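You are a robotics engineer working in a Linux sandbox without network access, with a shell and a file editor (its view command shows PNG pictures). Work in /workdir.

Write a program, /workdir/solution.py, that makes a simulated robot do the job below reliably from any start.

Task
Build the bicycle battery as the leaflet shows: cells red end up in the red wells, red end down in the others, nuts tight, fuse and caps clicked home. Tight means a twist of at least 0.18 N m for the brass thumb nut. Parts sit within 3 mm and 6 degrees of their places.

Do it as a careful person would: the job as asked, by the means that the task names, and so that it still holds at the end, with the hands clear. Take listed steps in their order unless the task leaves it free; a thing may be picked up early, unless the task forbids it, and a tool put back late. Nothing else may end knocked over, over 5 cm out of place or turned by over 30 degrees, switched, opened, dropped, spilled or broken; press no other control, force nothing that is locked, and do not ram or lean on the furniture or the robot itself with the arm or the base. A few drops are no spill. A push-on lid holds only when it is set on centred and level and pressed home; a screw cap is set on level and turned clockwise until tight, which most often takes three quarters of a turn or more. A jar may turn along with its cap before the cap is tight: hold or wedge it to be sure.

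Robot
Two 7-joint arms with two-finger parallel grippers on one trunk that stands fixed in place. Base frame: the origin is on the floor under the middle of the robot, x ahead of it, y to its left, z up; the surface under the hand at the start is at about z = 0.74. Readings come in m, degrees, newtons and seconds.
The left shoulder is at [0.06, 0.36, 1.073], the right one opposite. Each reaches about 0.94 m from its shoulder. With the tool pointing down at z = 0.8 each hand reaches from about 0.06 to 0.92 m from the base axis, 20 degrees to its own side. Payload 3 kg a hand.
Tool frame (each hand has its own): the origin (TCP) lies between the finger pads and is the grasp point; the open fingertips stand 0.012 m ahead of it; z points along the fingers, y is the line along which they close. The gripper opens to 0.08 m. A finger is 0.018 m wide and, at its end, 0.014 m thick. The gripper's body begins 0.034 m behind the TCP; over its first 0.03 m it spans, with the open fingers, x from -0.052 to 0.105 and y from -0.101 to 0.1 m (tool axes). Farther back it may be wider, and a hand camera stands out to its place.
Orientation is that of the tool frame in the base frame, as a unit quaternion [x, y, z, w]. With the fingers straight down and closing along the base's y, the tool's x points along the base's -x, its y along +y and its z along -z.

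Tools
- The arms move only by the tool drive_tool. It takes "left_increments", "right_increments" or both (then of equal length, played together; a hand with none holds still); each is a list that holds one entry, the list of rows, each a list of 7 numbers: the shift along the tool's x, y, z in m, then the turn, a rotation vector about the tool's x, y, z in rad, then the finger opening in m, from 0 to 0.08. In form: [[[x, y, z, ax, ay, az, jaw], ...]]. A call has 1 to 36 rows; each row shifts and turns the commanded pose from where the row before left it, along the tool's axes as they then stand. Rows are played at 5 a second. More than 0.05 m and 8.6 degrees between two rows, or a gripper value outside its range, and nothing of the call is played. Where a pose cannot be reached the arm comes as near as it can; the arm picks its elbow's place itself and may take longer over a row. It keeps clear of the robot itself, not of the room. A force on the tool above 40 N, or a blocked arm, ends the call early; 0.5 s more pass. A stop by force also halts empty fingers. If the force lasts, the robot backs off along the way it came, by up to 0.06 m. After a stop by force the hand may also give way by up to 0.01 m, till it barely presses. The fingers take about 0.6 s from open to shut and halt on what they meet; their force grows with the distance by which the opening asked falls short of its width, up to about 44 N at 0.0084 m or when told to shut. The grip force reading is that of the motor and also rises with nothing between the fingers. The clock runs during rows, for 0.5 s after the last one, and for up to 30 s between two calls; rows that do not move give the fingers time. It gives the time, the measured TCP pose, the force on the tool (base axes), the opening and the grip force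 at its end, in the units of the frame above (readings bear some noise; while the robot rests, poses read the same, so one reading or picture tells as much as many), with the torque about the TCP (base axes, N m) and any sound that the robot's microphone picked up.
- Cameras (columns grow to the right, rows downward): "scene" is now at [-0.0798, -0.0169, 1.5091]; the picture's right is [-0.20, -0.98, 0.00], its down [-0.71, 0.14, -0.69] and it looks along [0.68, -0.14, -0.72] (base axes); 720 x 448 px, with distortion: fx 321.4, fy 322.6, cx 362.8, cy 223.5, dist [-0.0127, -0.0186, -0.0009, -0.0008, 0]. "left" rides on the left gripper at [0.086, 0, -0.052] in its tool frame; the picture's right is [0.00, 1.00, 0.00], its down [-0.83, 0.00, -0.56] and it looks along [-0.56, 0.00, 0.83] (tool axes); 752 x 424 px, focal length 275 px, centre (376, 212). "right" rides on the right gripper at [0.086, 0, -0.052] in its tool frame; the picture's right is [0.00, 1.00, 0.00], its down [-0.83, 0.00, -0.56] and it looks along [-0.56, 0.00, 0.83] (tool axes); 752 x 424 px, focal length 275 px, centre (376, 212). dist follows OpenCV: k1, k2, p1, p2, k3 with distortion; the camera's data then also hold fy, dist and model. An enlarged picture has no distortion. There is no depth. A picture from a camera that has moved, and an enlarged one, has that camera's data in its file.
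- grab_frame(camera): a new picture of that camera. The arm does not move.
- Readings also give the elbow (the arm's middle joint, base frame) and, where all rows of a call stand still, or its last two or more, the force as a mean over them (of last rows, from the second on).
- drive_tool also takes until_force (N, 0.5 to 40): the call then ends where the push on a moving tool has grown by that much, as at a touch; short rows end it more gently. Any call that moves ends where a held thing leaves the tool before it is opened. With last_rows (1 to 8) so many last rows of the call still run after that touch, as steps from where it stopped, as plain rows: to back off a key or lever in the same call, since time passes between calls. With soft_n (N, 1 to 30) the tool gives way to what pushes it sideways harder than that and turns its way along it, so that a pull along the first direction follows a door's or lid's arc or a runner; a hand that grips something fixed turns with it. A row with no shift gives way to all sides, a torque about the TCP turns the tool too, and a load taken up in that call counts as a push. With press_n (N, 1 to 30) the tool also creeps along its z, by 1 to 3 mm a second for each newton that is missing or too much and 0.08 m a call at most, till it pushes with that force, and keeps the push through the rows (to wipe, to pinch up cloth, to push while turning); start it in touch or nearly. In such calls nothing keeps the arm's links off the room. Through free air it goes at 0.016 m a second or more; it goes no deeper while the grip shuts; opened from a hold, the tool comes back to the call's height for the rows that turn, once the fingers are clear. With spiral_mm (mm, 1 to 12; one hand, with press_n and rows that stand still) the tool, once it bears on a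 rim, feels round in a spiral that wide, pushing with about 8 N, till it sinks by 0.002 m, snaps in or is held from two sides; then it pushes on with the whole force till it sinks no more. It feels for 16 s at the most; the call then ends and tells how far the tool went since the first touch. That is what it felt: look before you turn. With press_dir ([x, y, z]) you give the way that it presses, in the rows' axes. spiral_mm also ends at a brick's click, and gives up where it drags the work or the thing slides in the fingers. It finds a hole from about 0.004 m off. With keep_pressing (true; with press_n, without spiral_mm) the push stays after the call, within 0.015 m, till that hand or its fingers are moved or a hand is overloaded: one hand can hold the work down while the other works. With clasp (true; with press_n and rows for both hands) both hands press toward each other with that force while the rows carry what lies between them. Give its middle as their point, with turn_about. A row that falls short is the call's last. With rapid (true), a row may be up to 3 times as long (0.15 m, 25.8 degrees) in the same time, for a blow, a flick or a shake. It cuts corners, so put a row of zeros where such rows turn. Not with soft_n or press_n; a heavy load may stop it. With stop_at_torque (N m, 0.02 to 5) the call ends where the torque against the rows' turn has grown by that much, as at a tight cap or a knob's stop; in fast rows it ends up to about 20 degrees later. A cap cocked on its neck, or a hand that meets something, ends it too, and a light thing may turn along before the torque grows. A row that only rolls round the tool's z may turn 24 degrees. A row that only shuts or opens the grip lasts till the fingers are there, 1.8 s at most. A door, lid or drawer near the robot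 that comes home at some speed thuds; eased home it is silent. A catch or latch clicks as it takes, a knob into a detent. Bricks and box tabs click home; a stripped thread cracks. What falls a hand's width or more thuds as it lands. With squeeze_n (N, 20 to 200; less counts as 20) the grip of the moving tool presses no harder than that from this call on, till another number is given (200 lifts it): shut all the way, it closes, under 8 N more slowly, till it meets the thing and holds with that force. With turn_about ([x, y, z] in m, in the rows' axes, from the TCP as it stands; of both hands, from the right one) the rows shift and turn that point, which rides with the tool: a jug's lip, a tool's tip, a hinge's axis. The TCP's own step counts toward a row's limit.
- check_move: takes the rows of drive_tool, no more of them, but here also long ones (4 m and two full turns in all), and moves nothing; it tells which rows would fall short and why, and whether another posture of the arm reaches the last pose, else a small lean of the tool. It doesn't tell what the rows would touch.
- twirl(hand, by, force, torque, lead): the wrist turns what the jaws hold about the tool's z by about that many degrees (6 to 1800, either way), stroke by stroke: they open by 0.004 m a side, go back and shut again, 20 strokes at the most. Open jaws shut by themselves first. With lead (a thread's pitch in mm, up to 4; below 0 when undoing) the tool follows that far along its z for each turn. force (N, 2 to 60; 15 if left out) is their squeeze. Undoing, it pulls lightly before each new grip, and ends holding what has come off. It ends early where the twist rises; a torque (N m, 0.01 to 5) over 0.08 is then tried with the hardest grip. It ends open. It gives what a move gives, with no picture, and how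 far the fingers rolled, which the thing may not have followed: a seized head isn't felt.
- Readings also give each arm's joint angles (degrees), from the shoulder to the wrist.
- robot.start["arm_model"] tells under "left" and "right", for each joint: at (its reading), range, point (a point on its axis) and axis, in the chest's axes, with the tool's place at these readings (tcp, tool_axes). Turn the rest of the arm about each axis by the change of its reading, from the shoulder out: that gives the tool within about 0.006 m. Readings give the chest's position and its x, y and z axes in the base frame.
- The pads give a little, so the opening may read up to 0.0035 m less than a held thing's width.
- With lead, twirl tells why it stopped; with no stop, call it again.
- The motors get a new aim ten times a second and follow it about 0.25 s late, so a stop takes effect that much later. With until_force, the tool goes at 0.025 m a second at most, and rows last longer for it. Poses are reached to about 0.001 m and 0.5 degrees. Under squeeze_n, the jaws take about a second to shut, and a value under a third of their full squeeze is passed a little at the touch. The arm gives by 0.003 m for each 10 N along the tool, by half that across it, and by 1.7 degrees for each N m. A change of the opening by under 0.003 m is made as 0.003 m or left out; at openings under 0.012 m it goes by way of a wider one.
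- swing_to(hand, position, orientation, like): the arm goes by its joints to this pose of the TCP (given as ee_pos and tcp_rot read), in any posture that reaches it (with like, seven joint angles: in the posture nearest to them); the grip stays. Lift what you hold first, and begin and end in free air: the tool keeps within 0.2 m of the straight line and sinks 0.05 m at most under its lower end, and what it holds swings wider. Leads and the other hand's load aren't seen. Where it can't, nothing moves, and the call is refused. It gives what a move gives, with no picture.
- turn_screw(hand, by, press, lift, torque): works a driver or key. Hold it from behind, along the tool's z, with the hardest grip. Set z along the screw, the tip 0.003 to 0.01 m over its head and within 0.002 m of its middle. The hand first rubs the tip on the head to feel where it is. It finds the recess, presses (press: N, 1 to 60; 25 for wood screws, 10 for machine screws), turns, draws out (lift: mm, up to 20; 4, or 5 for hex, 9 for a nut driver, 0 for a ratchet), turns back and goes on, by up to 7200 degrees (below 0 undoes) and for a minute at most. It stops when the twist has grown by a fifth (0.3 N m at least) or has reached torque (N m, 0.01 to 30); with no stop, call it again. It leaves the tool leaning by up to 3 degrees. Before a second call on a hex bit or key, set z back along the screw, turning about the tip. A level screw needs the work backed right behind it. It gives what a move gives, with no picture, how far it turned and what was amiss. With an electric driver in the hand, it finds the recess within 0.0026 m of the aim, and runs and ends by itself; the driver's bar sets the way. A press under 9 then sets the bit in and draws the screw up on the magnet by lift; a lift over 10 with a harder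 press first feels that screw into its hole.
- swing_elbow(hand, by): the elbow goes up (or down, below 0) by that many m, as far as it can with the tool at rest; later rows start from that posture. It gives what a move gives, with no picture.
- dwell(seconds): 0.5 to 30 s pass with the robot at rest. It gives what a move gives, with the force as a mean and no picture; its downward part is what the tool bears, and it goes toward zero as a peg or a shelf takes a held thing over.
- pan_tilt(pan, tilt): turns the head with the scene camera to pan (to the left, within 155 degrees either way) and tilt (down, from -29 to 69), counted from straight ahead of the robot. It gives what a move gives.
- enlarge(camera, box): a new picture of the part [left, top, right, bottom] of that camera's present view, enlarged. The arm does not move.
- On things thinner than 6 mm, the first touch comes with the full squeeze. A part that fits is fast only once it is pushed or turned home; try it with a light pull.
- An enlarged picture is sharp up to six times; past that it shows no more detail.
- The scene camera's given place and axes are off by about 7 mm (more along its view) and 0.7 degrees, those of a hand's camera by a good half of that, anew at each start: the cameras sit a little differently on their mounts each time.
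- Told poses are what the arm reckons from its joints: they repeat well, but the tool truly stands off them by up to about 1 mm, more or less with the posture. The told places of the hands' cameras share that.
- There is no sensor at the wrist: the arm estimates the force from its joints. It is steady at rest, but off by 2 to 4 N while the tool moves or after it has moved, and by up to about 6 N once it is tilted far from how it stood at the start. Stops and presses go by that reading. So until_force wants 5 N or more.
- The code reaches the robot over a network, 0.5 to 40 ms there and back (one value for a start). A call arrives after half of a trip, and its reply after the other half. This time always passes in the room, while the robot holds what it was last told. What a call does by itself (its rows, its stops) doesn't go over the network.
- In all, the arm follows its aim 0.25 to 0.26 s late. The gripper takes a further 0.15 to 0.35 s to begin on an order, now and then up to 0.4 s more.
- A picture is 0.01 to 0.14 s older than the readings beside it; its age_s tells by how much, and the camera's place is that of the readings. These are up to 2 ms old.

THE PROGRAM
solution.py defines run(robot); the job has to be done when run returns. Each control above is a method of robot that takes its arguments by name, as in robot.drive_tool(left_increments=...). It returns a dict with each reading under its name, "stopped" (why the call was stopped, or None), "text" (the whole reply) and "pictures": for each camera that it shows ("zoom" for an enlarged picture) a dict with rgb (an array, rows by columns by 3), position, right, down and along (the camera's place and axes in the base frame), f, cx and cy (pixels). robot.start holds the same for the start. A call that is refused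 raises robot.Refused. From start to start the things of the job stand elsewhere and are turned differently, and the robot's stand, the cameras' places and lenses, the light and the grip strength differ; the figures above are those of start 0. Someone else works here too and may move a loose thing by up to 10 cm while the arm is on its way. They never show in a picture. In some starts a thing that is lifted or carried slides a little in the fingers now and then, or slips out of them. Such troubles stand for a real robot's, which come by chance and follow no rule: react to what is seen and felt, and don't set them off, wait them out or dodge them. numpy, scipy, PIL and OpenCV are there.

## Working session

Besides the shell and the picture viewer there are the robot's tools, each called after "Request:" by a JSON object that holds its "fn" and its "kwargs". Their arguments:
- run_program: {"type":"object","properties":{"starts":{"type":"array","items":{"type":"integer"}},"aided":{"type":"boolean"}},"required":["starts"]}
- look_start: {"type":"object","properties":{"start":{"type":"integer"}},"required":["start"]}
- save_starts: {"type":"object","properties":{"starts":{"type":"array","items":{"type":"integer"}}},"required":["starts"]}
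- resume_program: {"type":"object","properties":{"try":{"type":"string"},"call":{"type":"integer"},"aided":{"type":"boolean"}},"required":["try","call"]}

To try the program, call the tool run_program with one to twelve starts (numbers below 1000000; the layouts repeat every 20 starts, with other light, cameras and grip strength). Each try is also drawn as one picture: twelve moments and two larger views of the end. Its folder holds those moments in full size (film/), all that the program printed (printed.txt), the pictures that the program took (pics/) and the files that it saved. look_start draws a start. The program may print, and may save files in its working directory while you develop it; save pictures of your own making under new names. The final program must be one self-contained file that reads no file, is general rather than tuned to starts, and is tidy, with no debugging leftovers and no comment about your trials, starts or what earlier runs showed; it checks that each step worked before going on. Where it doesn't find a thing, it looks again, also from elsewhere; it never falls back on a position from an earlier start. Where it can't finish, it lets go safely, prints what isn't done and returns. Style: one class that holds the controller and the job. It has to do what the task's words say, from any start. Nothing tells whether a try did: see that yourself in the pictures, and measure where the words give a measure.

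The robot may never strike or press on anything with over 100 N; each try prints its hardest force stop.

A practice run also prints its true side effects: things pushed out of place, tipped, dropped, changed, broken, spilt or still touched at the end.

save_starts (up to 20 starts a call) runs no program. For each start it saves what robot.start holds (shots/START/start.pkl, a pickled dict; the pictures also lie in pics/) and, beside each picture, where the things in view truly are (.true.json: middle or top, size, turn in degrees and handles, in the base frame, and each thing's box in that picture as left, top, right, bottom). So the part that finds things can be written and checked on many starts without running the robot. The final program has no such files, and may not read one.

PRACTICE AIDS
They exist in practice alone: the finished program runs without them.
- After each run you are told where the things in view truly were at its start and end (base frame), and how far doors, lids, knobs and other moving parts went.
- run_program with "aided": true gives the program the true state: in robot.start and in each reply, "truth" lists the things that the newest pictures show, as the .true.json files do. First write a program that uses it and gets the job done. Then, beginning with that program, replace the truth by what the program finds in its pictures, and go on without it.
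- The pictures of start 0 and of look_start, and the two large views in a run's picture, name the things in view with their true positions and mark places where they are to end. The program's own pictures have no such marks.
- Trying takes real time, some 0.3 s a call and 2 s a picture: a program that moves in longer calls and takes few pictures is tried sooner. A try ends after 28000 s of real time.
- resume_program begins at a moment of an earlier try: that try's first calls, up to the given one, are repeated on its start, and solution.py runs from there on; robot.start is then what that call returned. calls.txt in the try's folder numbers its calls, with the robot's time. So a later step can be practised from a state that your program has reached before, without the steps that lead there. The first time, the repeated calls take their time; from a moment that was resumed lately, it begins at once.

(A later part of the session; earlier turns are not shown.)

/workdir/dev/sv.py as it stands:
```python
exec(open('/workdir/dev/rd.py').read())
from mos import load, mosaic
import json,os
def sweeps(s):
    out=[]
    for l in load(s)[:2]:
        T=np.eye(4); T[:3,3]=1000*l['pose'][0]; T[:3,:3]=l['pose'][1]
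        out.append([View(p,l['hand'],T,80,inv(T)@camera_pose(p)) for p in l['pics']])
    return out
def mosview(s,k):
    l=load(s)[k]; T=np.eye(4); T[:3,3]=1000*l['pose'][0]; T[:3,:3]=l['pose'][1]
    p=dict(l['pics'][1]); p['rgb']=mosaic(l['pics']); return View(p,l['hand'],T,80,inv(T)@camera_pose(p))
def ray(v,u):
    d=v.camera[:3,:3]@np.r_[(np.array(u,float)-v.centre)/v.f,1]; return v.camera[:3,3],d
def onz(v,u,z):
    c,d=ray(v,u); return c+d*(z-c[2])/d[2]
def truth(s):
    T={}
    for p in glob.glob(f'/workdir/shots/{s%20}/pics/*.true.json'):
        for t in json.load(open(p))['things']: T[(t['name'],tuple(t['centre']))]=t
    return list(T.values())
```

```bash
cd /workdir && wc -l src/*.py && cat src/e_job.py
```

```text
  168 src/a_geometry.py
  129 src/b_view.py
  258 src/c_parts.py
  250 src/c_survey.py
   84 src/d_arm.py
  832 src/e_job.py
 1721 total
# --------------------------------------------------------------------------------------- the job

CLEAR = 885.0  # over this height there is nothing on the table but the leaflet
LOOKOUTS = [[("left", at(570, 180, 1254) @ downward(0, 28)), ("right", at(570, -240, 1254) @ downward(0, 28))],
            [("right", at(630, -170, 1120) @ downward(15, 20)), ("left", at(630, 150, 1120) @ downward(-15, 20))],
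            [("left", at(400, 100, 1150) @ downward(-20, 34)), ("right", at(400, -100, 1150) @ downward(20, 34))],
            [("right", at(500, -480, 1200) @ downward(-20, 28)), ("left", at(500, 440, 1200) @ downward(20, 28))]]
TILES = [None] + [(left, top, left + 282, top + 159) for left in (106, 364) for top in (20, 142, 265)]
TIGHT = 0.21  # N m, with a margin
TRIES = 20  # for one step
FEW = 40  # a fit to fewer edge points than this says little
MARGINS = {20: 0, 10: 1, 5: 3, 2: 8}  # room around the hand, and the cost of having no more

Load = namedtuple("Load", "hand kind pose width")
Way = namedtuple("Way", "cost frame tool lift")


class Trouble(Exception):
    """A step went wrong; the table is looked over before it is tried again."""


class Job:
    """Controls the robot and builds the battery."""

    def __init__(self, robot):
        self.robot, self.reading, self.heard = robot, dict(robot.start), ""
        chest = pose(1000 * np.array(self.reading["chest position"]))
        self.arm = {hand: Arm(self.reading["arm_model"][hand], chest) for hand in HANDS}
        self.jaw = {hand: self.opening(hand) for hand in HANDS}
        self.lens = {hand: robot.grab_frame(camera=hand)["pictures"][hand] for hand in HANDS}
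        self.mount = {hand: inv(self.tcp(hand)) @ camera_pose(self.lens[hand]) for hand in HANDS}
        self.calibrated, self.mapped, self.astray, self.out = False, False, False, set(HANDS)
        self.todo, self.built, self.things = list(STEPS), [], []
        self.base = self.load = None
        self.wood = self.free = np.zeros(MAP_SIZE, bool)
        self.doubts, self.balked, self.sweeps = [], [], []

    def run(self):
        tries, sure = 0, False
        while self.todo and tries < TRIES:
            left, tries = len(self.todo), tries + 1
            try:
                if not sure or not (self.load or self.mapped and self.loose()):
                    self.survey()
                sure = True
                self.advance()
            except (Trouble, self.robot.Refused) as trouble:
                print(f"{self.todo[0][0]}: {trouble}")
                sure = False
            if len(self.todo) < left:
                tries, self.balked = 0, []
        self.finish()

    def advance(self):
        """Brings the next part to its seat, or to a place from which that can be done."""
        if not self.calibrated:
            self.calibrate()
        elif self.load:
            self.put()
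        elif self.astray or not self.loose():
            self.search()
        else:
            self.take()

    def finish(self):
        """Puts down what is still held, takes the hands away and tells how far the job got."""
        with suppress(Trouble, self.robot.Refused):
            if self.load:
                self.set_down(self.rests())
        with suppress(Trouble, self.robot.Refused):
            if self.load:
                tool = self.tcp(self.load.hand)
                self.move(self.load.hand, raised(tool, TABLE - tool[2, 3]), step=5, until_force=6)
                self.let_go()
        for hand in list(self.out):
            with suppress(Trouble, self.robot.Refused):
                self.park(hand)
        missing = [f"{count} x {kind}" for kind, count in Counter(kind for kind, _ in self.todo).items()]
        print("Not done: " + ", ".join(missing) if missing else "The battery is built.")

    # ------------------------------------------------------------------------------- readings

    def note(self, reply):
        self.reading.update(reply)
        self.heard += "".join(line for line in reply["text"].splitlines() if line.startswith("heard"))

    def tcp(self, hand):
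        frame = pose(1000 * np.array(self.reading[hand + "_ee_pos"], float))
        frame[:3, :3] = Rotation.from_quat(self.reading[hand + "_tcp_rot"]).as_matrix()
        return frame

    def opening(self, hand):
        return float(np.clip(1000 * self.reading[hand + "_gripper_width"], 0, 80))

    def clicked(self):
        return "snap" in self.heard or "click" in self.heard

    def picture(self, hand, window=None):
        if window is None:
            picture = self.robot.grab_frame(camera=hand)["pictures"][hand]
        else:
            picture = self.robot.enlarge(camera=hand, box=[int(v) for v in window])["pictures"]["zoom"]
        return View(picture, hand, self.tcp(hand), self.opening(hand), self.mount[hand])

    def close_up(self, hand, *bodies, rim=8.0):
        """An enlarged picture that shows the bodies and a rim around them."""
        lens = self.lens[hand]
        full, centre = np.array(lens["rgb"].shape[1::-1]), (lens["cx"], lens["cy"])
        local = carry(inv(self.tcp(hand) @ self.mount[hand]), np.vstack([corners(*body) for body in bodies]))
        scale = lens["f"] / np.maximum(local[:, 2:], 20)
        low = np.clip((scale * (local[:, :2] - rim)).min(0) + centre, 0, full)
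        high = np.clip((scale * (local[:, :2] + rim)).max(0) + centre, 0, full)
        zoom = np.clip(((high - low) / full).max(), 0.22, 1)
        size = np.round(full * zoom)
        corner = np.round(np.clip((low + high - size) / 2, 0, full - size))
        return self.picture(hand, None if zoom > 0.93 else [*corner, *(corner + size)])

    # --------------------------------------------------------------------------------- moving

    def play(self, hand, poses, **options):
        """Drives the tool through poses a row apart. Tells whether it got to the last."""
        moves = [twist(inv(a) @ b) for a, b in zip([self.tcp(hand), *poses], poses)]
        rows = [[*map(float, move[:3] / 1000), *map(math.radians, move[3:]), self.jaw[hand] / 1000] for move in moves]
        for first in range(0, len(rows), 36):
            self.note(self.robot.drive_tool(**{hand + "_increments": [rows[first:first + 36]]}, **options))
            error = twist(inv(poses[first:first + 36][-1]) @ self.tcp(hand))
            if self.reading["stopped"] or norm(error[:3]) > 10 or norm(error[3:]) > 4:
                return False
        return True

    def move(self, hand, *goals, step=45.0, **options):
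        poses = [self.tcp(hand)]
        for goal in goals:
            poses += self.arm[hand].path(poses[-1], goal, step)
        return self.play(hand, poses[1:] + poses[-1:], **options)

    def set_jaw(self, hand, opening, **options):
        self.jaw[hand] = float(min(opening, 80))
        self.play(hand, [self.tcp(hand)] * 2, **options)

    def lower(self, hand, goal, force=10):
        """Goes over a pose and feels its way down to it."""
        over = raised(goal, max(self.tcp(hand)[2, 3] - goal[2, 3], 0))
        if np.abs(twist(inv(over) @ self.tcp(hand))).max() > 3:
            self.move(hand, over, step=15)
        self.move(hand, over, goal, step=5, until_force=force)
        if self.tcp(hand)[2, 3] > goal[2, 3] + 2.5:
            self.balked.append((hand, goal))
            raise Trouble("something is in the way")

    def settle(self, hand, goal):
        """Brings the tool to a pose close by as exactly as the arm can."""
        for _ in range(4):
            error = twist(inv(goal) @ self.tcp(hand))
            if norm((self.tcp(hand) - goal)[:2, 3]) < 0.3 and norm(error[:3]) < 1 and norm(error[3:]) < 0.35:
                break
            self.move(hand, raised(goal, 1.5), goal)

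    def unwind(self, hand):
        """Swings an arm that has wound itself up into an easy posture, if there is a way to."""
        arm, tool = self.arm[hand], self.tcp(hand)
        if np.abs(arm.solve([tool])[0][0] - self.reading[hand + "_joint angles"]).max() > 35:
            tool = raised(self.aloft(hand, raised(tool, -50)), 50)
            self.move(hand, tool)
            with suppress(self.robot.Refused):
                self.note(self.robot.swing_to(
                    hand=hand, position=(tool[:3, 3] / 1000).tolist(), like=arm.solve([tool])[0][0].tolist(),
                    orientation=Rotation.from_matrix(tool[:3, :3]).as_quat().tolist()))

    def bulk(self, hand):
        """Points on a hand and its load, in the tool frame."""
        if not self.holds(hand):
            return hand_points(self.jaw[hand])
        return np.r_[hand_points(self.load.width), Thing(self.load.kind, self.load.pose).shell]

    def aloft(self, hand, frame):
        """A tool's pose, raised till the hand and its load are over the things on the table."""
        return raised(frame, max(0, CLEAR - carry(frame, self.bulk(hand))[:, 2].min()))

    def rise(self, hand):
        start, goal = self.tcp(hand), self.aloft(hand, self.tcp(hand))
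        if goal[2, 3] > start[2, 3] + 8:
            self.move(hand, raised(start, 3), raised(start, 8), goal, step=20)
            self.check_load()
            if self.tcp(hand)[2, 3] < goal[2, 3] - 20:
                raise Trouble("the hand can't rise")

    def travel(self, hand, goal, jaw=None, parking=False):
        """Goes over everything to a pose aloft of the goal, with the other hand out of the way."""
        for other in set() if parking else self.out - {hand}:
            self.park(other)
        self.out.add(hand)
        self.rise(hand)
        self.jaw[hand] = self.jaw[hand] if jaw is None else float(min(jaw, 80))
        self.unwind(hand)
        arm, goal = self.arm[hand], self.aloft(hand, goal)
        stops = [self.tcp(hand), goal]
        if arm.solve(arm.path(*stops, 45))[1].min() < 3:
            stops[1:1] = [arm.drawn_in(stop) for stop in stops]
        path = [frame for leg in zip(stops, stops[1:]) for frame in arm.path(*leg, 15)]
        lift = self.terrain().lift(path, self.bulk(hand), 20).max()
        stops = [raised(stop, lift + 5) for stop in stops] + [goal] if lift > 0 else stops[1:]
        arrived = self.move(hand, *stops)
        self.check_load()
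        if not arrived:
            self.balked.append((hand, goal))
            raise Trouble(f"the {hand} arm didn't get there")

    def park(self, hand):
        self.travel(hand, at(330, HANDS[hand] * 560, 1280) @ downward(HANDS[hand] * 30), parking=True)
        self.out.discard(hand)

    # ------------------------------------------------------------------------ what stands where

    def holds(self, hand):
        return self.load is not None and self.load.hand == hand

    def held_body(self):
        return self.load and (self.tcp(self.load.hand) @ self.load.pose, SHAPE[self.load.kind])

    def loose(self):
        """The parts on the table that suit the next step."""
        return [thing for thing in self.things if thing.kind == self.todo[0][0]]

    def seats(self):
        return [step for step in self.todo if step[0] == self.todo[0][0]]

    def battery(self):
        return SHAPE["base"] + [prism for kind, seat in self.built for prism in placed(SHAPE[kind], seat)]

    def bodies(self, but=None):
        bodies = [thing.body for thing in self.things if thing is not but]
        return bodies if self.base is None else bodies + [(self.base, self.battery())]

    def terrain(self, but=None):
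        """The heights of all but one thing. If that lies askew, the wood is no higher than it lies."""
        askew = but is not None and but.spread is ASKEW
        lowest = np.clip(but.shell[:, 2].min(), TRAY_TOP, WOOD_TOP) if askew else WOOD_TOP
        return Terrain(self.bodies(but), self.wood, lowest)

    def survey(self):
        """Looks over the table, from more places while a big thing or the next part is missing."""
        if self.load:
            with suppress(Trouble):
                self.set_down(self.rests())
        self.sweeps, self.mapped = [], self.load is None
        for lookouts in LOOKOUTS:
            for hand, tool in lookouts:
                if not self.holds(hand):
                    with suppress(Trouble):
                        self.travel(hand, tool, jaw=80)
                    self.sweeps.append([self.picture(hand, tile) for tile in TILES])
            missing = self.identify()
            if not any(missing[kind] for kind in ("leaflet", "base", "cover", "holder", "board", self.todo[0][0])):
                return
        if self.base is None:
            raise Trouble("the base is not found")

    def search(self):
        """Looks for a part that went astray: on the seats, then askew or on other things."""
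        if self.search_seats():
            return
        self.astray = False
        if len(self.loose()) < len(self.seats()):
            self.search_strays()
        if not self.loose():
            self.doubts = []
            raise Trouble("it is not found")
        self.take()

    def search_strays(self):
        """Goes through the survey's pictures again, less the known small things. All views must agree on a find."""
        tops, terrain = [TopView(views) for views in self.sweeps], self.terrain()
        known = self.things + [Thing(kind, self.base @ seat, shape=[rod(10.5, 64, 70)] if "cell" in kind else None)
                               for kind, seat in self.built]
        for top in tops:
            top.remove([thing.body for thing in known if thing.kind not in ("holder", "board", "cover")])
        strays = find_strays(tops, self.todo[0][0], np.maximum(terrain.height, self.wood * (TABLE + 11)))
        strays = sorted(filter(terrain.bears, strays), key=lambda thing: -thing.quality * self.trust(thing))[:24]
        for thing in strays:
            found = thing.locate([view for views in self.sweeps for view in views[1:]], self.bodies())
            thing.pose, thing.quality = found.pose, found.support
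        self.things += choose(filter(terrain.bears, strays), {self.todo[0][0]: 1}, self.trust)

    def identify(self):
        """Finds the things in the survey's pictures. Tells how many of each kind are missing.

        A thing that doesn't show this time is taken to be where it was, unless there is doubt about it.
        """
        tops, known = [TopView(views) for views in self.sweeps], self.things
        wanted = Counter(["leaflet", "base"] + [kind for kind, _ in self.todo[self.load is not None:]])
        self.things = find_things(tops, [LEAFLET], wanted, self.trust)
        for base in find_things(tops, [battery_look(self.built, self.base)], wanted, self.trust, self.battery()):
            self.base = base.pose
        for looks in LOOKS:
            self.things += find_things(tops, looks, wanted, self.trust)
        self.things += choose([thing for thing in known if self.trust(thing) == 1], wanted, self.trust, self.things)
< truncated lines 305-559 >
...nd(thing)
            self.set_jaw(hand, grip.width + HANDLING[thing.kind].play)
            raise Trouble("the jaws didn't take it")
        view, tilt = self.close_up(hand, thing.body), 3 if thing.spread is ASKEW else 0.3
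        aside = (inv(view.tcp) @ thing.pose @ grip.tool)[1, 3]
        best = centred = Fit(at(*-aside * view.tcp[:3, 1]) @ thing.pose, 0.3, 0)
        for turn in (0, 22, -22) if self.opening(hand) < grip.width - 3.5 else [0]:
            if best.support < 0.6:
                guess = at(*thing.middle, turn) @ at(*-thing.middle) @ centred.pose
                found = fit([view], thing.shape, guess, (2, 2, tilt, tilt, tilt, 4), 3, self.bodies(thing))
                best = found if found.support > best.support + 0.1 and found.count > FEW else best
        self.things.remove(thing)
        self.astray = True
        self.load = Load(hand, thing.kind, inv(view.tcp) @ best.pose, self.opening(hand))
        self.rise(hand)

    def check_load(self):
        if self.load and self.opening(self.load.hand) < self.load.width - 4:
            self.load = None
            raise Trouble("it slipped out of the fingers")

    def measure_load(self):
        """Follows the load if it has slid in the fingers. Tells whether it is found there, or hidden by them."""
        guess, shape = self.held_body()
        view, others = self.close_up(self.load.hand, (guess, shape), rim=10), self.bodies()
        best = steady = fit([view], shape, guess, (0.15, 0.3, 0.15, 0.4, 0.15, 0.3), 1, others, view.tcp)
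        if steady.count < FEW:
            best = steady = Fit(guess, 0.5 + steady.support / 2, 0)
        for slide, turn in product((0, 5), (0, 6, -6, 15, -15)):
            if best.support < 0.8:
                slid = view.tcp @ pose((0, 0, slide), (0, turn, 0)) @ self.load.pose
                found = fit([view], shape, slid, (3, 0.3, 2, 0.5, 3, 0.5), 3, others, view.tcp)
                if found.support > max(best.support, steady.support + 0.1) and found.count > FEW:
                    best = found
        if best.support > 0.4:
            self.load = self.load._replace(pose=inv(view.tcp) @ best.pose)
        return best.support > 0.4

    # -------------------------------------------------------------------------- putting it down

    def put(self):
        kind = self.load.kind
        ways = [(self.load_way([self.base @ step[1] @ turn for turn in symmetries(kind)], "seat"), step)
                for step in self.seats()]
        ways = [(way, step) for way, step in ways if way]
        if ways:
            self.insert(*min(ways, key=lambda pair: pair[0].cost))
        else:
            self.set_down(*self.relays(self.seat_costs()))

    def set_down(self, frames, onward=None):
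        """Leaves the load on the table in the handiest of these poses, or else as it hangs from the upright hand."""
        hand, kind, held, _ = self.load
        ways = [self.load_way([frame @ turn for turn in symmetries(kind)], "leave") for frame in frames]
        totals = [way.cost + cost if way else np.inf for way, cost in zip(ways, onward or [0] * len(ways))]
        if min(totals, default=np.inf) < np.inf:
            way = ways[np.argmin(totals)]
        else:
            lie = raised(downward() @ held, -Thing(kind, downward() @ held).shell[:, 2].min())
            frames = [place @ at(yaw=yaw) @ lie for place in self.free_places(kind) for yaw in FULL_TURN]
            way = self.load_way(frames, "leave")
        if way is None:
            raise Trouble("there is no place for it")
        self.travel(hand, way.tool)
        self.lower(hand, raised(way.tool, way.lift + 12))
        self.move(hand, raised(way.tool, way.lift + 4), raised(way.tool, way.lift - 1), step=3, until_force=6)
        self.check_load()
        self.things.append(Thing(kind, way.frame))
        self.astray = False
        self.let_go()
        self.rise(hand)

    def let_go(self):
        load, self.load = self.load, None
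        if load:
            self.set_jaw(load.hand, load.width + HANDLING[load.kind].play)

    def peek(self, hand, tool, aside):
        """Goes to where the camera sees the battery past the load."""
        tools = [self.aloft(hand, self.base @ at(y=y) @ inv(self.base) @ tool) for y in {-aside, 0, aside}]
        lifts = self.terrain().lift(tools, self.bulk(hand), 10)
        tools = [raised(tool, lift) for tool, lift in zip(tools, lifts)]
        views = [View(self.lens[hand], hand, tool, self.load.width, self.mount[hand]) for tool in tools]
        seen = [len(view.edges(self.base, self.battery(), [(view.tcp @ self.load.pose, SHAPE[self.load.kind])])[0])
                for view in views]
        rooms = self.arm[hand].solve(tools)[1]
        self.travel(hand, tools[np.argmax(np.minimum(seen, 300) / 4 + np.minimum(rooms, 40) - 99 * (rooms < 3)
                                          - lifts / 4)])

    def insert(self, way, step):
        """Brings the load over its seat, by the camera, and lowers it onto it."""
        hand, kind = self.load[:2]
        handling, target = HANDLING[kind], inv(self.base) @ way.frame
        self.peek(hand, way.tool, handling.aside)
        if not self.measure_load():
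            self.set_down(self.rests())
            raise Trouble("it sits oddly in the fingers")
        for _ in range(1 if handling.aside else 2):
            way = self.load_way([self.locate_battery(hand, kind) @ target], "seat")
            if way is None:
                return
            if handling.aside:
                self.travel(hand, way.tool)
            if self.tcp(hand)[2, 3] > way.tool[2, 3] + handling.entry + 7:
                self.lower(hand, raised(way.tool, handling.entry + 4))
        self.heard = ""
        if kind == "fuse":
            self.plug_in(way)
        elif not self.push_in(way):
            raise Trouble("it didn't go in")
        if kind == "nut":
            self.screw_down(hand, step)
        self.let_go()
        self.confirm(hand, step)

    def plug_in(self, way):
        """Pushes the fuse into its narrow slot, aimed by a close-up of that; anew while it jams in the mouth."""
        hand, handling = self.load.hand, HANDLING["fuse"]
        socket, height = placed(SHAPE["board"][1:3], at(z=-9.4)), handling.entry
        for aside in (0, 0, 0.7, -0.7, 0):
            self.move(hand, raised(way.tool, height + 3), step=5)
            view = self.close_up(hand, (way.frame, socket), rim=10)
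            found = fit([view], socket, way.frame, (1, 0.5, 0.5, 0.05, 0.05, 0.1), 1.5, [self.held_body()], way.frame)
            tool = at(*(found.pose @ at(aside) - way.frame)[:2, 3]) @ way.tool
            self.settle(hand, raised(tool, height + 2.5))
            self.move(hand, raised(tool, -16), step=2, until_force=handling.push)
            self.check_load()
            height = (self.tcp(hand) - tool)[2, 3]
            if self.clicked() or height < 3.7:
                break

    def push_in(self, way):
        """Lowers the load onto its seat, centring it anew if it catches. Tells whether it may be let go."""
        hand, kind = self.load[:2]
        handling, tight = HANDLING[kind], kind in SITS_ON
        top, end = handling.entry + 3, -16 if tight else way.lift or -2.5
        for _ in range(3):
            self.settle(hand, raised(way.tool, top))
            heights = {z for z in [*np.arange(top - 2, top - 11, -2), end + 4, end + 2] if end < z < top} | {end}
            self.move(hand, *[raised(way.tool, height) for height in sorted(heights, reverse=True)],
                      step=2 if tight else 5, until_force=handling.push)
            self.check_load()
            if tight and not self.clicked():
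                self.measure_load()
            part = self.held_body()[0]
            guided = (part - way.frame)[2, 3] < (handling.entry - 1.4 if tight else handling.drop + 2.5)
            if self.clicked() or guided and tilt_of(part) < 8:
                return True
            top = self.tcp(hand)[2, 3] - way.tool[2, 3] + 1
        return tight

    def confirm(self, hand, step):
        """Presses a part home where it needs that, and ticks its step off if it then sits right."""
        kind = step[0]
        self.rise(hand)
        for force in (24, 30, 35, 38, None):
            part = self.find_on_seat(hand, step, HANDLING[kind].entry / 2)
            if part is None:
                raise Trouble("it is not on its seat")
            height = (part - self.base @ step[1])[2, 3]
            if height < 2.9 and (kind not in SITS_ON or self.clicked() or force is None and height < 1):
                break
            if force is None or kind in ("nut", "spacer"):
                raise Trouble("it doesn't go down")
            if kind == "fuse" and tilt_of(part) > 10:
                return self.take_back(hand, step)
            hand = self.press(hand, step, force)
        self.todo = [other for other in self.todo if other is not step]
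        self.built.append(step)
        self.mapped &= kind != "board"
        self.astray = False

    def find_on_seat(self, hand, step, likely):
        """The pose of a part on its seat, looked for there and at a likely height over it; None if it is not seen."""
        kind, seat = step[0], self.base @ step[1]
        view = self.close_up(hand, (seat, SHAPE[kind]), rim=20)
        rest = [other for other in [("base", at()), *self.built] if other is not step]
        others = [(self.base @ place, SHAPE[name]) for name, place in rest]
        others += [thing.body for thing in self.things] + [self.held_body()] * self.holds(hand)
        best = best_of(fit([view], SHAPE[kind], raised(seat, up), (0.6, 0.6, 3, 0.5, 0.5, 0.5), 2.5, others)
                       for up in (0, likely))
        if kind == "fuse" and best.support < 0.75:
            tipped = [seat @ pose((-tip / 12, 0, 4), (0, tip, 0)) for tip in (-24, -12, 12, 24)]
            best = best_of([best] + [fit([view], SHAPE[kind], one, (2, 2, 2, 5, 5, 5), 2.5, others) for one in tipped])
        return best.pose if best.support > 0.55 and has_its_colour(kind, best.pose, view) else None

    def hover(self, hand, step, grip):
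        """Goes over a seat with this hand or, if need be, the other. Gives the hand and its pose for the grip."""
        kind, seat = step
        ways = self.ways(kind, [self.base @ seat @ turn for turn in symmetries(kind)], [grip], self.terrain(), "seat")
        if not ways:
            raise Trouble("no hand can get at it")
        hand = hand if (hand, 0) in ways else next(iter(ways))[0]
        tool = inv(self.base) @ ways[hand, 0].tool
        self.travel(hand, self.base @ tool, jaw=40)
        return hand, self.locate_battery(hand, kind) @ tool

    def press(self, hand, step, force):
        """Pushes a part down with the shut fingers. Tells which hand did it."""
        top = max(prism.high for prism in SHAPE[step[0]] if prism.x == 0)
        hand, tool = self.hover(hand, step, Grip(at(z=top + 12) @ downward(90), -HANDLING[step[0]].play, 0))
        self.jaw[hand] = 0.0
        self.move(hand, raised(tool, self.tcp(hand)[2, 3] - tool[2, 3]), raised(tool, -22), step=2, until_force=force)
        self.jaw[hand] = 40.0
        self.rise(hand)
        return hand

    def take_back(self, hand, step):
        """Takes a fuse that stands tipped in its slot's mouth; the jaws set it upright as they shut."""
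        grip = grips("fuse")[0]
        hand, tool = self.hover(hand, step, grip)
        self.lower(hand, raised(tool, 5))
        self.things.append(Thing("fuse", raised(tool @ inv(grip.tool), 5), ASKEW))
        self.grasp(hand, self.things[-1], grip)

    def search_seats(self):
        """Looks whether a part that went astray is on a seat, and goes on with it there. Tells if so."""
        kind = self.todo[0][0]
        for step in self.seats():
            self.things = [thing for thing in self.things if not thing.is_like(Thing(kind, self.base @ step[1]))]
            ways = self.ways_at(self.base @ step[1], grips(kind), self.terrain(), "seat")
            if ways:
                (hand, index), way = min(ways.items(), key=lambda item: item[1].cost)
                self.travel(hand, way.tool, jaw=grips(kind)[index].width + HANDLING[kind].play)
                self.locate_battery(hand, kind)
                if self.find_on_seat(hand, step, HANDLING[kind].entry) is not None:
                    if kind == "nut":
                        self.screw_down(hand, step)
                    self.confirm(hand, step)
                    return True
        return False

    # ------------------------------------------------------------------------------- the nuts

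    def roll(self, hand, start, axis, by, step, lead=0.0, **options):
        """Turns the tool from a pose clockwise about an upright axis, going down by the lead in each turn."""
        angles = np.linspace(0, by, math.ceil(abs(by) / step) + 1)
        poses = [at(*axis, -lead * a / 360, -a) @ at(*-axis) @ start for a in angles]
        return self.play(hand, poses + poses[-1:], **options)

    def screw_down(self, hand, step):
        """Turns a nut down its stud, stroke by stroke, till it is tight.

        The twist is the torque that goes when the jaws open. The fingers slide round a tight nut
        before the battery turns along.
        """
        for _ in range(16):
            if not self.load:
                self.regrip(hand, step)
            axis = self.held_body()[0][:2, 3]
            room = max(self.arm[hand].rolls(self.reading[hand + "_joint angles"])[1] - 25, 1)
            free = self.roll(hand, raised(self.tcp(hand), -0.7), axis, room, 12, THREAD, stop_at_torque=0.3)
            if not free:
                self.roll(hand, self.tcp(hand), axis, 12, 3)
            torque = self.reading[hand + "_ft_torque"][2]
            self.let_go()
            if not free and torque - self.reading[hand + "_ft_torque"][2] > TIGHT:
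                return
        raise Trouble("it doesn't get tight")

    def regrip(self, hand, step):
        """Winds the open hand back and takes the nut on its stud."""
        tool, handling = self.tcp(hand), HANDLING["nut"]
        back = self.arm[hand].rolls(self.reading[hand + "_joint angles"])[0] + 20
        self.roll(hand, tool, tool[:2, 3], min(back, -1), 23.9)
        seat = self.locate_battery(hand, "nut") @ step[1]
        nut = self.find_on_seat(hand, step, min((tool - seat)[2, 3] - handling.height, handling.entry))
        if nut is None:
            raise Trouble("it is not on its stud")
        nut = raised(seat, (nut - seat)[2, 3])
        goal = at(*nut[:3, 3] + (0, 0, handling.height)) @ downward(yaw_of(self.tcp(hand)))
        if self.tcp(hand)[2, 3] > goal[2, 3] + 4:
            self.lower(hand, raised(goal, 2))
        self.settle(hand, goal)
        self.set_jaw(hand, 0, squeeze_n=handling.squeeze)
        self.load = Load(hand, "nut", inv(self.tcp(hand)) @ nut, 2 * SHAPE["nut"][0].half_x)
        self.check_load()


def run(robot):
    Job(robot).run()
```

```bash
cd /workdir && grep -nE "c(59[5-9]|60[0-9]|61[0-9])\b" runs/045_start113/log.txt | cut -c1-260 | head -60; sed -n 595,625p runs/045_start113/calls.txt | cut -c1-220
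```

```text
110:      play c600 regrip right ok=True {'squeeze_n': 40} z=870.4 err=[ 0.2 -0.3  0. ] rot=[ 0. -0. -0.] F=[0.7, -0.6, 0.7] T=[-0.11, 0.25, 0.08] jaw=23.6/26N None
111:      play c601 screw_down right ok=True {'stop_at_torque': 0.3} z=869.4 err=[ 0.35 -0.02  0.61] rot=[0.06 0.04 0.28] F=[-0.2, 0.9, -0.1] T=[-0.23, 0.2, -0.1] jaw=22.6/25N None
117:      play c606 regrip right ok=True {'squeeze_n': 40} z=869.1 err=[ 0.2 -0.2  0.1] rot=[0.11 0.03 0.03] F=[-0.2, -2.7, -0.8] T=[0.14, 0.22, 0.13] jaw=23.6/25N None
118:      play c607 screw_down right ok=False {'stop_at_torque': 0.3} z=868.9 err=[1.35 0.   1.41] rot=[  0.21  -0.61 -71.37] F=[2.0, -0.5, -0.1] T=[-0.01, 0.23, -0.09] jaw=0.0/20N stopped in row 17 (right hand): the held thing left the tool; the commanded pos
595 936.2 s drive_tool
596 936.2 s enlarge
597 936.5 s enlarge
598 937.7 s drive_tool
599 938.8 s drive_tool
600 940.1 s drive_tool
601 945.4 s drive_tool
602 946.6 s drive_tool
603 949.7 s drive_tool
604 949.7 s enlarge
605 949.9 s enlarge
606 951.3 s drive_tool
607 957.2 s drive_tool
608 958.9 s drive_tool
609 960.2 s drive_tool
610 963.0 s drive_tool
611 963.1 s enlarge
612 964.7 s drive_tool
613 971.5 s drive_tool
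614 974.6 s drive_tool
615 974.6 s grab_frame
616 974.6 s enlarge
617 974.7 s enlarge
618 974.7 s enlarge
619 974.8 s enlarge
620 974.8 s enlarge
621 974.8 s enlarge
622 977.6 s drive_tool
623 980.2 s drive_tool
624 980.2 s grab_frame
625 980.2 s enlarge
```

```bash
cd /workdir && sed -n 300,565p src/e_job.py
```

```text
        self.free = cv2.morphologyEx(free, cv2.MORPH_CLOSE, np.ones((3, 3))) > 0
        self.wood = cv2.morphologyEx(wood * ~self.free, cv2.MORPH_OPEN, np.ones((3, 3))) > 0
        return wanted

    def trust(self, thing):
        """Less for a thing where one like it could not be taken; none for one that is built in."""
        if any(thing.is_like(Thing(kind, self.base @ seat)) for kind, seat in self.built):
            return 0.0
        return 0.8 ** sum(map(thing.is_like, self.doubts))

    def calibrate(self):
        """Finds how each hand's camera sits on its mount, from pictures of the base."""
        for hand in sorted(HANDS, key=lambda hand: hand not in self.out):
            arm, views = self.arm[hand], []
            bearing, away = arm.bearing(self.base), norm(self.base[:2, 3] - arm.shoulder[:2])
            for turn, height, back in ((0, 230, 150), (-85, 270, 0), (-85, 160, 0), (85, 160, 0), (85, 270, 0)):
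                place = at(*arm.shoulder[:2], TABLE + height, bearing) @ at(min(away - 20, 720) - back)
                tool = place @ downward(turn)
                self.travel(hand, raised(tool, self.terrain().lift([tool], self.bulk(hand), 20)[0]), jaw=80)
                views.append(self.close_up(hand, (self.base, self.battery()), rim=15))
            found = fit_mount(views, Thing("base", self.base, (6, 6, 5, 0.3, 0.3, 3), self.battery()))
            if found.support < 0.5:
                raise Trouble("the base is not where it was seen")
            self.base, self.mount[hand] = found.pose, views[0].mount
        for view in sum(self.sweeps, []):
            view.mount = self.mount[view.hand]
        self.identify()
        self.calibrated = True

    def locate_battery(self, hand, kind):
        """Looks at the battery. Gives its pose by the part on which a part of this kind sits."""
        view = self.close_up(hand, (self.base, self.battery()))
        others = [thing.body for thing in self.things] + [self.held_body()] * self.holds(hand)
        whole = fit([view], self.battery(), self.base, (3, 3, 0.3, 0.05, 0.05, 2), 4, others)
        if whole.support < 0.35:
            raise Trouble("the battery is not where it was seen")
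        parts = [(name, placed(SHAPE[name], seat)) for name, seat in [("base", at())] + self.built]
        host = SITS_ON.get(kind, "base")
        others += [(whole.pose, shape) for name, shape in parts if name != host]
        found = fit([view], dict(parts)[host], whole.pose, (0.6, 0.6, 0.2, 0.05, 0.05, 0.4), 1.2, others)
        self.base = at(*whole.pose[:2, 3], TABLE, yaw_of(whole.pose))
        return at(*found.pose[:2, 3], TABLE, yaw_of(found.pose))

    # ------------------------------------------------------------------------------- planning

    def ways(self, kind, frames, holds, terrain, aim):
        """For each hand and grip, the best way to "take", "leave" or "seat" a part in one of these poses."""
        handling, options, best = HANDLING[kind], [], {}
        easy_lift, most_slant = (handling.drop, handling.lean) if aim == "seat" else (handling.slack, 50)
        most_lift = (10 if aim == "leave" else easy_lift) + (self.load is not None)
        wound = 170 if (aim, kind) == ("seat", "nut") else 0
        for index, grip in enumerate(holds):
            tools = [(frame, frame @ grip.tool) for frame in frames if slant_of(frame @ grip.tool) <= most_slant
                     and in_bounds(carry(frame @ grip.tool, (0, 0, -200)))]
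            if not tools:
                continue
            slants = np.radians([slant_of(tool) for _, tool in tools])
            floor = np.maximum(TABLE + 13 * np.cos(slants) + 8 * np.sin(slants) - [t[2, 3] for _, t in tools], 0)
            points = hand_points(min(grip.width + handling.play, 80))
            lifts = np.array([terrain.lift([tool for _, tool in tools], points, margin) for margin in MARGINS])
            costs = np.array(list(MARGINS.values()))[:, None] + 2 * (lifts - floor) / (easy_lift + 2) + 5 * slants
            costs[lifts > floor + most_lift] = np.inf
            options += [(index, Way(cost.min() + grip.cost, frame, tool, lift[cost.argmin()]))
                        for (frame, tool), cost, lift in zip(tools, costs.T, lifts.T) if cost.min() < np.inf]
        for hand, arm in self.arm.items() if options else []:
            tools = [raised(way.tool, lift) for _, way in options for lift in (way.lift, 965 - way.tool[2, 3])]
            rooms = arm.solve(tools)[1].reshape(-1, 2).min(1)
            for (index, way), room in zip(options, rooms):
                wrist = abs(arm.heading(way.tool) - arm.bearing(way.tool) - wound)
                cost = way.cost + max(0, 25 - room) / 4 + wrist / 60 + self.setbacks(hand, way.tool)
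                if room > 6 and ((hand, index) not in best or cost < best[hand, index].cost):
                    best[hand, index] = way._replace(cost=cost)
        return best

    def setbacks(self, hand, tool):
        """The cost of a hand's failures at this place, the more so in much the same attitude."""
        return sum(4 + 10 * (norm(twist(inv(other) @ tool)[3:]) < 20)
                   for one, other in self.balked if one == hand and norm((other - tool)[:2, 3]) < 25)

    def ways_at(self, frame, holds, terrain, aim):
        kind = self.todo[0][0]
        return self.ways(kind, [frame @ turn for turn in symmetries(kind)], holds, terrain, aim)

    def seat_costs(self):
        """For each hand and grip, what it costs to put the next part on a seat."""
        terrain, costs = self.terrain(), {}
        for kind, seat in self.seats():
            for key, way in self.ways_at(self.base @ seat, grips(kind), terrain, "seat").items():
                costs[key] = min(costs.get(key, np.inf), way.cost)
        return costs

    def free_places(self, kind):
        """A few places on the table, apart from each other, with room for a part."""
        room = CELL * cv2.distanceTransform(np.uint8(self.free & (self.terrain().height <= TABLE)), cv2.DIST_L2, 5)
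        size = max(math.hypot(SHAPE[kind][0].half_x, SHAPE[kind][0].half_y), 25)
        merit = np.where(room > size + 12, np.minimum(room - size, 60), -np.inf)
        merit -= np.linalg.norm(PLACES - (480, 0), axis=2) / 6
        places = []
        while merit.max() > -np.inf and len(places) < 4:
            place = PLACES[np.unravel_index(merit.argmax(), MAP_SIZE)]
            places.append(at(*place, TABLE))
            merit[np.linalg.norm(PLACES - place, axis=2) < 110] = -np.inf
        return places

    def rests(self):
        """Poses in which the next part can be left on the table."""
        kind = self.todo[0][0]
        lies = [] if kind == "fuse" else [at(yaw=yaw) for yaw in range(0, 180, 180 if SHAPE[kind][0].round else 45)]
        lies += [at(yaw=yaw) @ tipped(kind, by) for by in TIPPED.get(kind, ()) for yaw in range(0, 360, 45)]
        return [place @ lie for place in self.free_places(kind) for lie in lies]

    def relays(self, costs):
        """Each rest with the cost of going on from it. Lowers the grips' costs by going over rests."""
        terrain, frames, holds = self.terrain(), self.rests(), grips(self.todo[0][0])
        takes, leaves = ([self.ways_at(frame, holds, terrain, aim) for frame in frames] for aim in ("take", "leave"))
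        for _ in range(3):
            onward = [min((way.cost + costs.get(key, np.inf) + 15 for key, way in ways.items()), default=np.inf)
                      for ways in takes]
            for ways, cost in zip(leaves, onward):
                for key, way in ways.items():
                    costs[key] = min(costs.get(key, np.inf), way.cost + cost)
        return frames, onward

    def load_way(self, frames, aim):
        """The best way to bring the load into one of these poses, or None."""
        hand, kind, held, width = self.load
        return self.ways(kind, frames, [Grip(inv(held), width, 0)], self.terrain(), aim).get((hand, 0))

    # --------------------------------------------------------------------------- taking a part

    def best_pick(self):
        """The part, hand, grip and way that do the next step most easily, or None. Strays come first."""
        holds, onward = grips(self.todo[0][0]), self.seat_costs()
        picks = [(thing, key, way) for thing in self.loose()
                 for key, way in self.ways_at(thing.pose, holds, self.terrain(thing), "take").items()]
        if picks and not any(key in onward for _, key, _ in picks):
            self.relays(onward)
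        totals = [way.cost + onward.get(key, 0 if thing.is_fallen_cover else np.inf) + 3 * (key[0] not in self.out)
                  - 100 * (thing.spread is ASKEW) for thing, key, way in picks]
        if min(totals, default=np.inf) == np.inf:
            return None
        thing, (hand, index), way = picks[np.argmin(totals)]
        return thing, hand, holds[index], way

    def look_closely(self, hand, thing, views):
        """Takes one more picture of a part and corrects its pose by all of them."""
        views.append(self.close_up(hand, thing.body, rim=6 if views else 18))
        found = thing.inspect(views, self.bodies(thing), *(2, 0) if views[1:] else (5, 12))
        newest = fit(views[-1:], thing.shape, found.pose, [0.5] * 6, 0.6, self.bodies(thing))
        if (found.support < 0.45 or newest.support < 0.35 or not has_its_colour(thing.kind, found.pose, views[-1])
                or self.trust(Thing(thing.kind, found.pose)) == 0):
            self.doubts.append(thing)
            raise Trouble("it is not where it was seen")
        thing.pose = found.pose

    def visit(self, thing):
        """Looks at a part from right over it."""
        above = Grip(at(z=CLEAR + 20) @ downward(), 70, 0)
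        frames = [at(*thing.middle[:2], 0, yaw) for yaw in FULL_TURN]
        ways = self.ways(thing.kind, frames, [above], self.terrain(), "take")
        if ways:
            (hand, _), way = min(ways.items(), key=lambda item: item[1].cost)
            self.travel(hand, way.tool, jaw=80)
            self.look_closely(hand, thing, [])

    def take(self):
        pick = self.best_pick()
        if pick is None:
            for thing in self.loose():
                self.visit(thing)
            pick = self.best_pick()
        if pick is None:
            if any(self.nudge(thing) for thing in self.loose()):
                raise Trouble("it had to be pushed into the open")
            self.doubts += self.loose()
            raise Trouble("no hand can take it")
        thing, hand, grip, way = pick
        thing.pose, views = way.frame, []
        self.travel(hand, way.tool, jaw=grip.width + HANDLING[thing.kind].play)
        for height in (25, 0):
            self.look_closely(hand, thing, views)
            way = self.ways(thing.kind, [thing.pose], [grip], self.terrain(thing), "take").get((hand, 0))
            if way is None:
                return
            self.lower(hand, raised(way.tool, way.lift + height), force=10 if height else 7)
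        if thing.is_fallen_cover:
            self.stand_up(hand, thing)
            raise Trouble("it had to be stood up")
        self.grasp(hand, thing, grip)
        self.put()

    def stand_up(self, hand, cover):
        """Rolls the cover upright by its posts, within the place where it lies; they alone would not bear it.

        It pivots in the fingers at first. Then the hand turns along, as far as there is room.
        """
        ahead, posts, side = cover.pose[:3, 2], carry(cover.pose, (0, 0, 111)), SHAPE["cover"][0].half_y
        axis, tool, opening = np.cross(ahead, (0, 0, 1)), self.tcp(hand), self.jaw[hand]
        for turn in (62, 47, 32, 17):
            poses = []
            for angle in range(0, 91, 3):
                out, up, _ = carry(at(yaw=angle), (111, side, 0))
                place = posts + min(0, out + 2 * side - 111) * ahead + (0, 0, up - side)
                poses.append(pose(place, axis * max(0, angle + turn - 90)) @ at(*-posts) @ tool)
            if (self.arm[hand].solve(poses)[1].min() > 6
                    and self.terrain(cover).lift(poses[10:], hand_points(opening), 5).max() == 0):
                break
        self.things.remove(cover)
        self.set_jaw(hand, 0, squeeze_n=20)
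        self.play(hand, poses + poses[-1:], until_force=15)
        self.set_jaw(hand, opening)

    def nudges(self, thing):
        """Ways to push a part to where it can be taken: the cost, the hand, and the tool's first and last pose."""
        kind, shell, terrain = thing.kind, thing.shell, self.terrain(thing)
        low, core = shell[:, 2].min(), shell + (thing.middle - shell) * (0.4, 0.4, 0)
        tips = [Grip(downward(yaw, lean) @ at(z=-12), -HANDLING[kind].play, 0)
                for yaw in range(0, 360, 30) for lean in (0, 25, -25, 45, -45)]
        for yaw in FULL_TURN:
            ahead = at(*thing.middle[:2], low + min(np.ptp(shell[:, 2]) / 3, 7), yaw)
            shifts = [at(*ahead[:2, 0] * far) for far in range(10, 141, 10)]
            open_way = np.cumprod(terrain.lift(shifts, core, 0) < 4).sum()
            if open_way < 4:
                continue
            behind = ahead @ at(carry(inv(ahead), shell)[:, 0].min() - 18)
            pushes = self.ways(kind, [behind], tips, terrain, "take")
            for count in range(4, open_way + 1, 5) if pushes else []:
                end = shifts[count - 1]
                takes = self.ways_at(end @ thing.pose, grips(kind), terrain, "take").values()
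                if not takes or not self.free[map_index(carry(end, thing.middle))]:
                    continue
                for (hand, _), way in pushes.items():
                    tools = [shift @ raised(way.tool, way.lift) for shift in [at(), *shifts[:count + 1]]]
                    if terrain.lift(tools, hand_points(0), 2).max() < 1:
                        yield way.cost + min(take.cost for take in takes) + count / 2, hand, tools[0], tools[-1]

    def nudge(self, thing):
        """Pushes a part into the open with the shut fingers. Tells whether there was a way to."""
        for _, hand, first, last in sorted(self.nudges(thing), key=lambda push: push[0]):
            if self.arm[hand].solve([last])[1][0] > 3:
                self.travel(hand, first, jaw=0)
                self.lower(hand, first, force=7)
                self.things.remove(thing)
                self.move(hand, last, step=5, until_force=8)
                return True
        return False

    def grasp(self, hand, thing, grip):
        """Shuts the jaws on a part and measures how it sits in them, while it still stands."""
        self.set_jaw(hand, 0, squeeze_n=HANDLING[thing.kind].squeeze)
        if not 0.4 * grip.width < self.opening(hand) < grip.width + 3:
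            self.balked.append((hand, self.tcp(hand)))
            self.doubts.append(thing)
            self.set_jaw(hand, grip.width + HANDLING[thing.kind].play)
            raise Trouble("the jaws didn't take it")
        view, tilt = self.close_up(hand, thing.body), 3 if thing.spread is ASKEW else 0.3
        aside = (inv(view.tcp) @ thing.pose @ grip.tool)[1, 3]
        best = centred = Fit(at(*-aside * view.tcp[:3, 1]) @ thing.pose, 0.3, 0)
        for turn in (0, 22, -22) if self.opening(hand) < grip.width - 3.5 else [0]:
            if best.support < 0.6:
                guess = at(*thing.middle, turn) @ at(*-thing.middle) @ centred.pose
                found = fit([view], thing.shape, guess, (2, 2, tilt, tilt, tilt, 4), 3, self.bodies(thing))
                best = found if found.support > best.support + 0.1 and found.count > FEW else best
        self.things.remove(thing)
        self.astray = True
        self.load = Load(hand, thing.kind, inv(view.tcp) @ best.pose, self.opening(hand))
```

```bash
cd /workdir && sed -n 96,135p runs/045_start113/log.txt | cut -c1-330; ls runs/045_start113 runs/045_start113/film; cat dev/lg.py | head -60
```

```text
      play c582 regrip right ok=True {'squeeze_n': 40} z=872.4 err=[ 0.1 -0.2  0. ] rot=[-0.03  0.11  0.  ] F=[0.6, -1.8, -1.2] T=[0.1, 0.17, -0.05] jaw=23.6/25N None
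      play c583 screw_down right ok=True {'stop_at_torque': 0.3} z=871.4 err=[0.19 0.15 0.61] rot=[-0.14  0.34 -0.15] F=[1.4, -0.2, 0.9] T=[-0.04, 0.1, 0.09] jaw=22.6/25N None
      >> twist 0.00 [0.02 0.04 0.  ] yaw 22.3
      fit#58 locate_battery v50 s=0.77 n=236 d=[ 0.09 -0.2  -0.19] r=[0.   0.02 0.19]
      fit#59 locate_battery v50 s=0.57 n=51 d=[-0.33 -0.1  -0.01] r=[-0.    0.    0.03]
      fit#60 find_on_seat v51 s=0.83 n=168 d=[ 0.36 -0.22  2.88] r=[ 0.03  0.4  -0.  ]
      fit#61 find_on_seat v51 s=0.83 n=168 d=[ 0.38 -0.21 -0.  ] r=[0.02 0.39 0.  ]
      play c592 regrip right ok=True {'squeeze_n': 40} z=871.5 err=[ 0.1 -0.2  0. ] rot=[-0. -0. -0.] F=[-0.2, -1.2, -1.1] T=[0.14, 0.11, -0.03] jaw=23.6/25N None
      play c593 screw_down right ok=True {'stop_at_torque': 0.3} z=870.7 err=[-0.22  0.3   0.81] rot=[-0.18  0.4   0.01] F=[-0.3, 0.0, 0.6] T=[-0.18, 0.04, -0.03] jaw=22.6/25N None
      >> twist 0.09 [-0.02 -0.02  0.09] yaw 22.4
      fit#62 locate_battery v52 s=0.74 n=234 d=[-0.19  0.24 -0.23] r=[0.01 0.02 0.04]
      fit#63 locate_battery v52 s=0.66 n=41 d=[-0.56 -0.52  0.06] r=[ 0.01 -0.01 -0.15]
      fit#64 find_on_seat v53 s=0.73 n=166 d=[ 0.15 -0.45  1.83] r=[-0.04  0.34  0.  ]
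      fit#65 find_on_seat v53 s=0.73 n=166 d=[ 0.16 -0.44 -0.56] r=[-0.03  0.33  0.  ]
      play c600 regrip right ok=True {'squeeze_n': 40} z=870.4 err=[ 0.2 -0.3  0. ] rot=[ 0. -0. -0.] F=[0.7, -0.6, 0.7] T=[-0.11, 0.25, 0.08] jaw=23.6/26N None
      play c601 screw_down right ok=True {'stop_at_torque': 0.3} z=869.4 err=[ 0.35 -0.02  0.61] rot=[0.06 0.04 0.28] F=[-0.2, 0.9, -0.1] T=[-0.23, 0.2, -0.1] jaw=22.6/25N None
      >> twist -0.02 [-0.03  0.02 -0.02] yaw 22.5
      fit#66 locate_battery v54 s=0.71 n=231 d=[-0.18 -0.24 -0.22] r=[ 0.    0.03 -0.18]
      fit#67 locate_battery v54 s=0.55 n=42 d=[-0.61 -0.37  0.04] r=[ 0.   -0.   -0.06]
      fit#68 find_on_seat v55 s=0.83 n=166 d=[ 0.26 -0.27  0.95] r=[-0.1   0.31  0.  ]
      fit#69 find_on_seat v55 s=0.83 n=166 d=[ 0.27 -0.26  0.05] r=[-0.1   0.31 -0.  ]
      play c606 regrip right ok=True {'squeeze_n': 40} z=869.1 err=[ 0.2 -0.2  0.1] rot=[0.11 0.03 0.03] F=[-0.2, -2.7, -0.8] T=[0.14, 0.22, 0.13] jaw=23.6/25N None
      play c607 screw_down right ok=False {'stop_at_torque': 0.3} z=868.9 err=[1.35 0.   1.41] rot=[  0.21  -0.61 -71.37] F=[2.0, -0.5, -0.1] T=[-0.01, 0.23, -0.09] jaw=0.0/20N stopped in row 17 (right hand): the held thing left the tool; the commanded pose is now th
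      >> twist -0.11 [-0.04  0.01 -0.11] yaw 22.3
      fit#70 locate_battery v56 s=0.14 n=183 d=[-1.75  0.59  0.1 ] r=[-0.   -0.   -0.32]
nut: the battery is not where it was seen
[980s c630] identify 5s missing {'nut': 1} base (array([594.74, -23.1 ]), 16.4)
      lea62(857,7) cap95(461,-124) nut93(438,47) cap92(409,94)
[988s c632]    swing right [-26.1, 22.4, 50.4, 67.2, -6.1, 123.8, 23.6] -> [9.3, 16.6, 1.7, 67.0, 5.5, 123.9, 12.9]
[997s c649] identify 11s missing {} base (array([594.74, -23.1 ]), 16.4)
      lea62(857,7) cap95(461,-124) nut93(438,47) cap92(409,94) nut43(535,-209)
      fit#71 locate_battery v85 s=0.85 n=164 d=[-0.37 -0.24  0.67] r=[-0.01  0.02  0.07]
      fit#72 locate_battery v85 s=0.92 n=26 d=[-0.49 -0.06  0.05] r=[-0.   -0.   -0.05]
      fit#73 find_on_seat v86 s=0.12 n=136 d=[ 0.02  0.13 -2.  ] r=[0.01 0.01 0.  ]
      fit#74 find_on_seat v86 s=0.08 n=175 d=[ 0.06  0.03 -0.66] r=[-0.06  0.    0.  ]
      fit#75 locate_battery v87 s=0.75 n=288 d=[-0.45 -0.18 -0.07] r=[ 0.    0.05 -0.11]
      fit#76 locate_battery v87 s=0.63 n=76 d=[-0.34  0.05  0.07] r=[-0.01  0.02 -0.02]
      fit#77 find_on_seat v88 s=0.75 n=177 d=[-0.03 -0.45  0.62] r=[ 0.03  0.37 -0.  ]
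      fit#78 find_on_seat v88 s=0.18 n=183 d=[-0.19 -0.23  0.5 ] r=[-0.09 -0.08  0.  ]
      fit#79 locate_battery v89 s=0.77 n=265 d=[ 0.34 -0.29 -0.19] r=[0.01 0.03 0.01]
runs/045_start113:
calls.txt
film
film.png
log.pkl
log.txt
pics
printed.txt
solution.py

runs/045_start113/film:
00_719s.png
01_759s.png
02_801s.png
03_843s.png
04_888s.png
05_936s.png
06_1039s.png
07_1094s.png
08_1154s.png
09_1215s.png
10_1280s.png
11_1324s.png
exec(open('/workdir/dev/sv.py').read())
import zlib,base64
class Run:
    def __init__(s,run):
        s.dir=glob.glob(f'/workdir/runs/{run}*')[0]; L=pickle.load(open(s.dir+'/log.pkl','rb')); s.views,s.fits,s.states=L['views'],L['fits'],L['states']
        for f in s.fits: f['shape']=[Prism(*p) for p in f['shape']]; f['bodies']=[(a,[Prism(*p) for p in b]) for a,b in f['bodies']]
    def view(s,n,mount=None):
        d=dict(s.views[n]); d['rgb']=cv2.imdecode(d['rgb'],1); v=mkview(d)
        if mount is not None: v.mount=mount
        if 'told' in d: v.mount=inv(v.tcp)@d['told']@v.mount
        return v
    def fv(s,k): return [s.view(n,s.fits[k]['mount']) for n in s.fits[k]['views']]
    def draw(s,k):
        f=s.fits[k]; v=s.fv(k)[-1]; im=u8(v); _,px,n=v.edges(f['pose'],f['shape'],f['bodies'])
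        if len(px):
            off,ok=v.step_near(px,n,3)
            for u,g in zip(px,ok&(abs(off)<1.5)): cv2.circle(im,tuple(np.round(u*16).astype(int)),18,(0,255,255) if g else (255,0,255),-1,cv2.LINE_AA,4)
        return im
    def show(s,items,cols=2,scale=1):
        mont([u8(s.view(int(k[1:]))) if str(k)[0]=='v' else s.draw(int(k)) for k in items],'/workdir/v/a.png',cols=cols,scale=scale,labels=[k if str(k)[0]=='v' else f"#{k} {s.fits[int(k)]['tag']} {s.fits[int(k)]['support']:.2f}" for k in items])
    def state(s,call): return [b for c,t,b in s.states if c==call][-1]
if __name__=='__main__' and len(sys.argv)>2 and sys.argv[0].endswith('lg.py'):
    R=Run(sys.argv[1])
    if sys.argv[2]=='state': open('/tmp/state.py','w').write('\nSTATE=%r\nCALL0=%s\n'%(base64.b64encode(R.state(int(sys.argv[3]))),sys.argv[3]))
    else: it=sys.argv[2:]; R.show(it,2 if len(it)<=6 else 3,1 if len(it)<=6 else .68)
```

```bash
cd /workdir && python3 dev/lg.py 045 v52 v54 v55 v56 v87 v88
```

```text
(no output)
```

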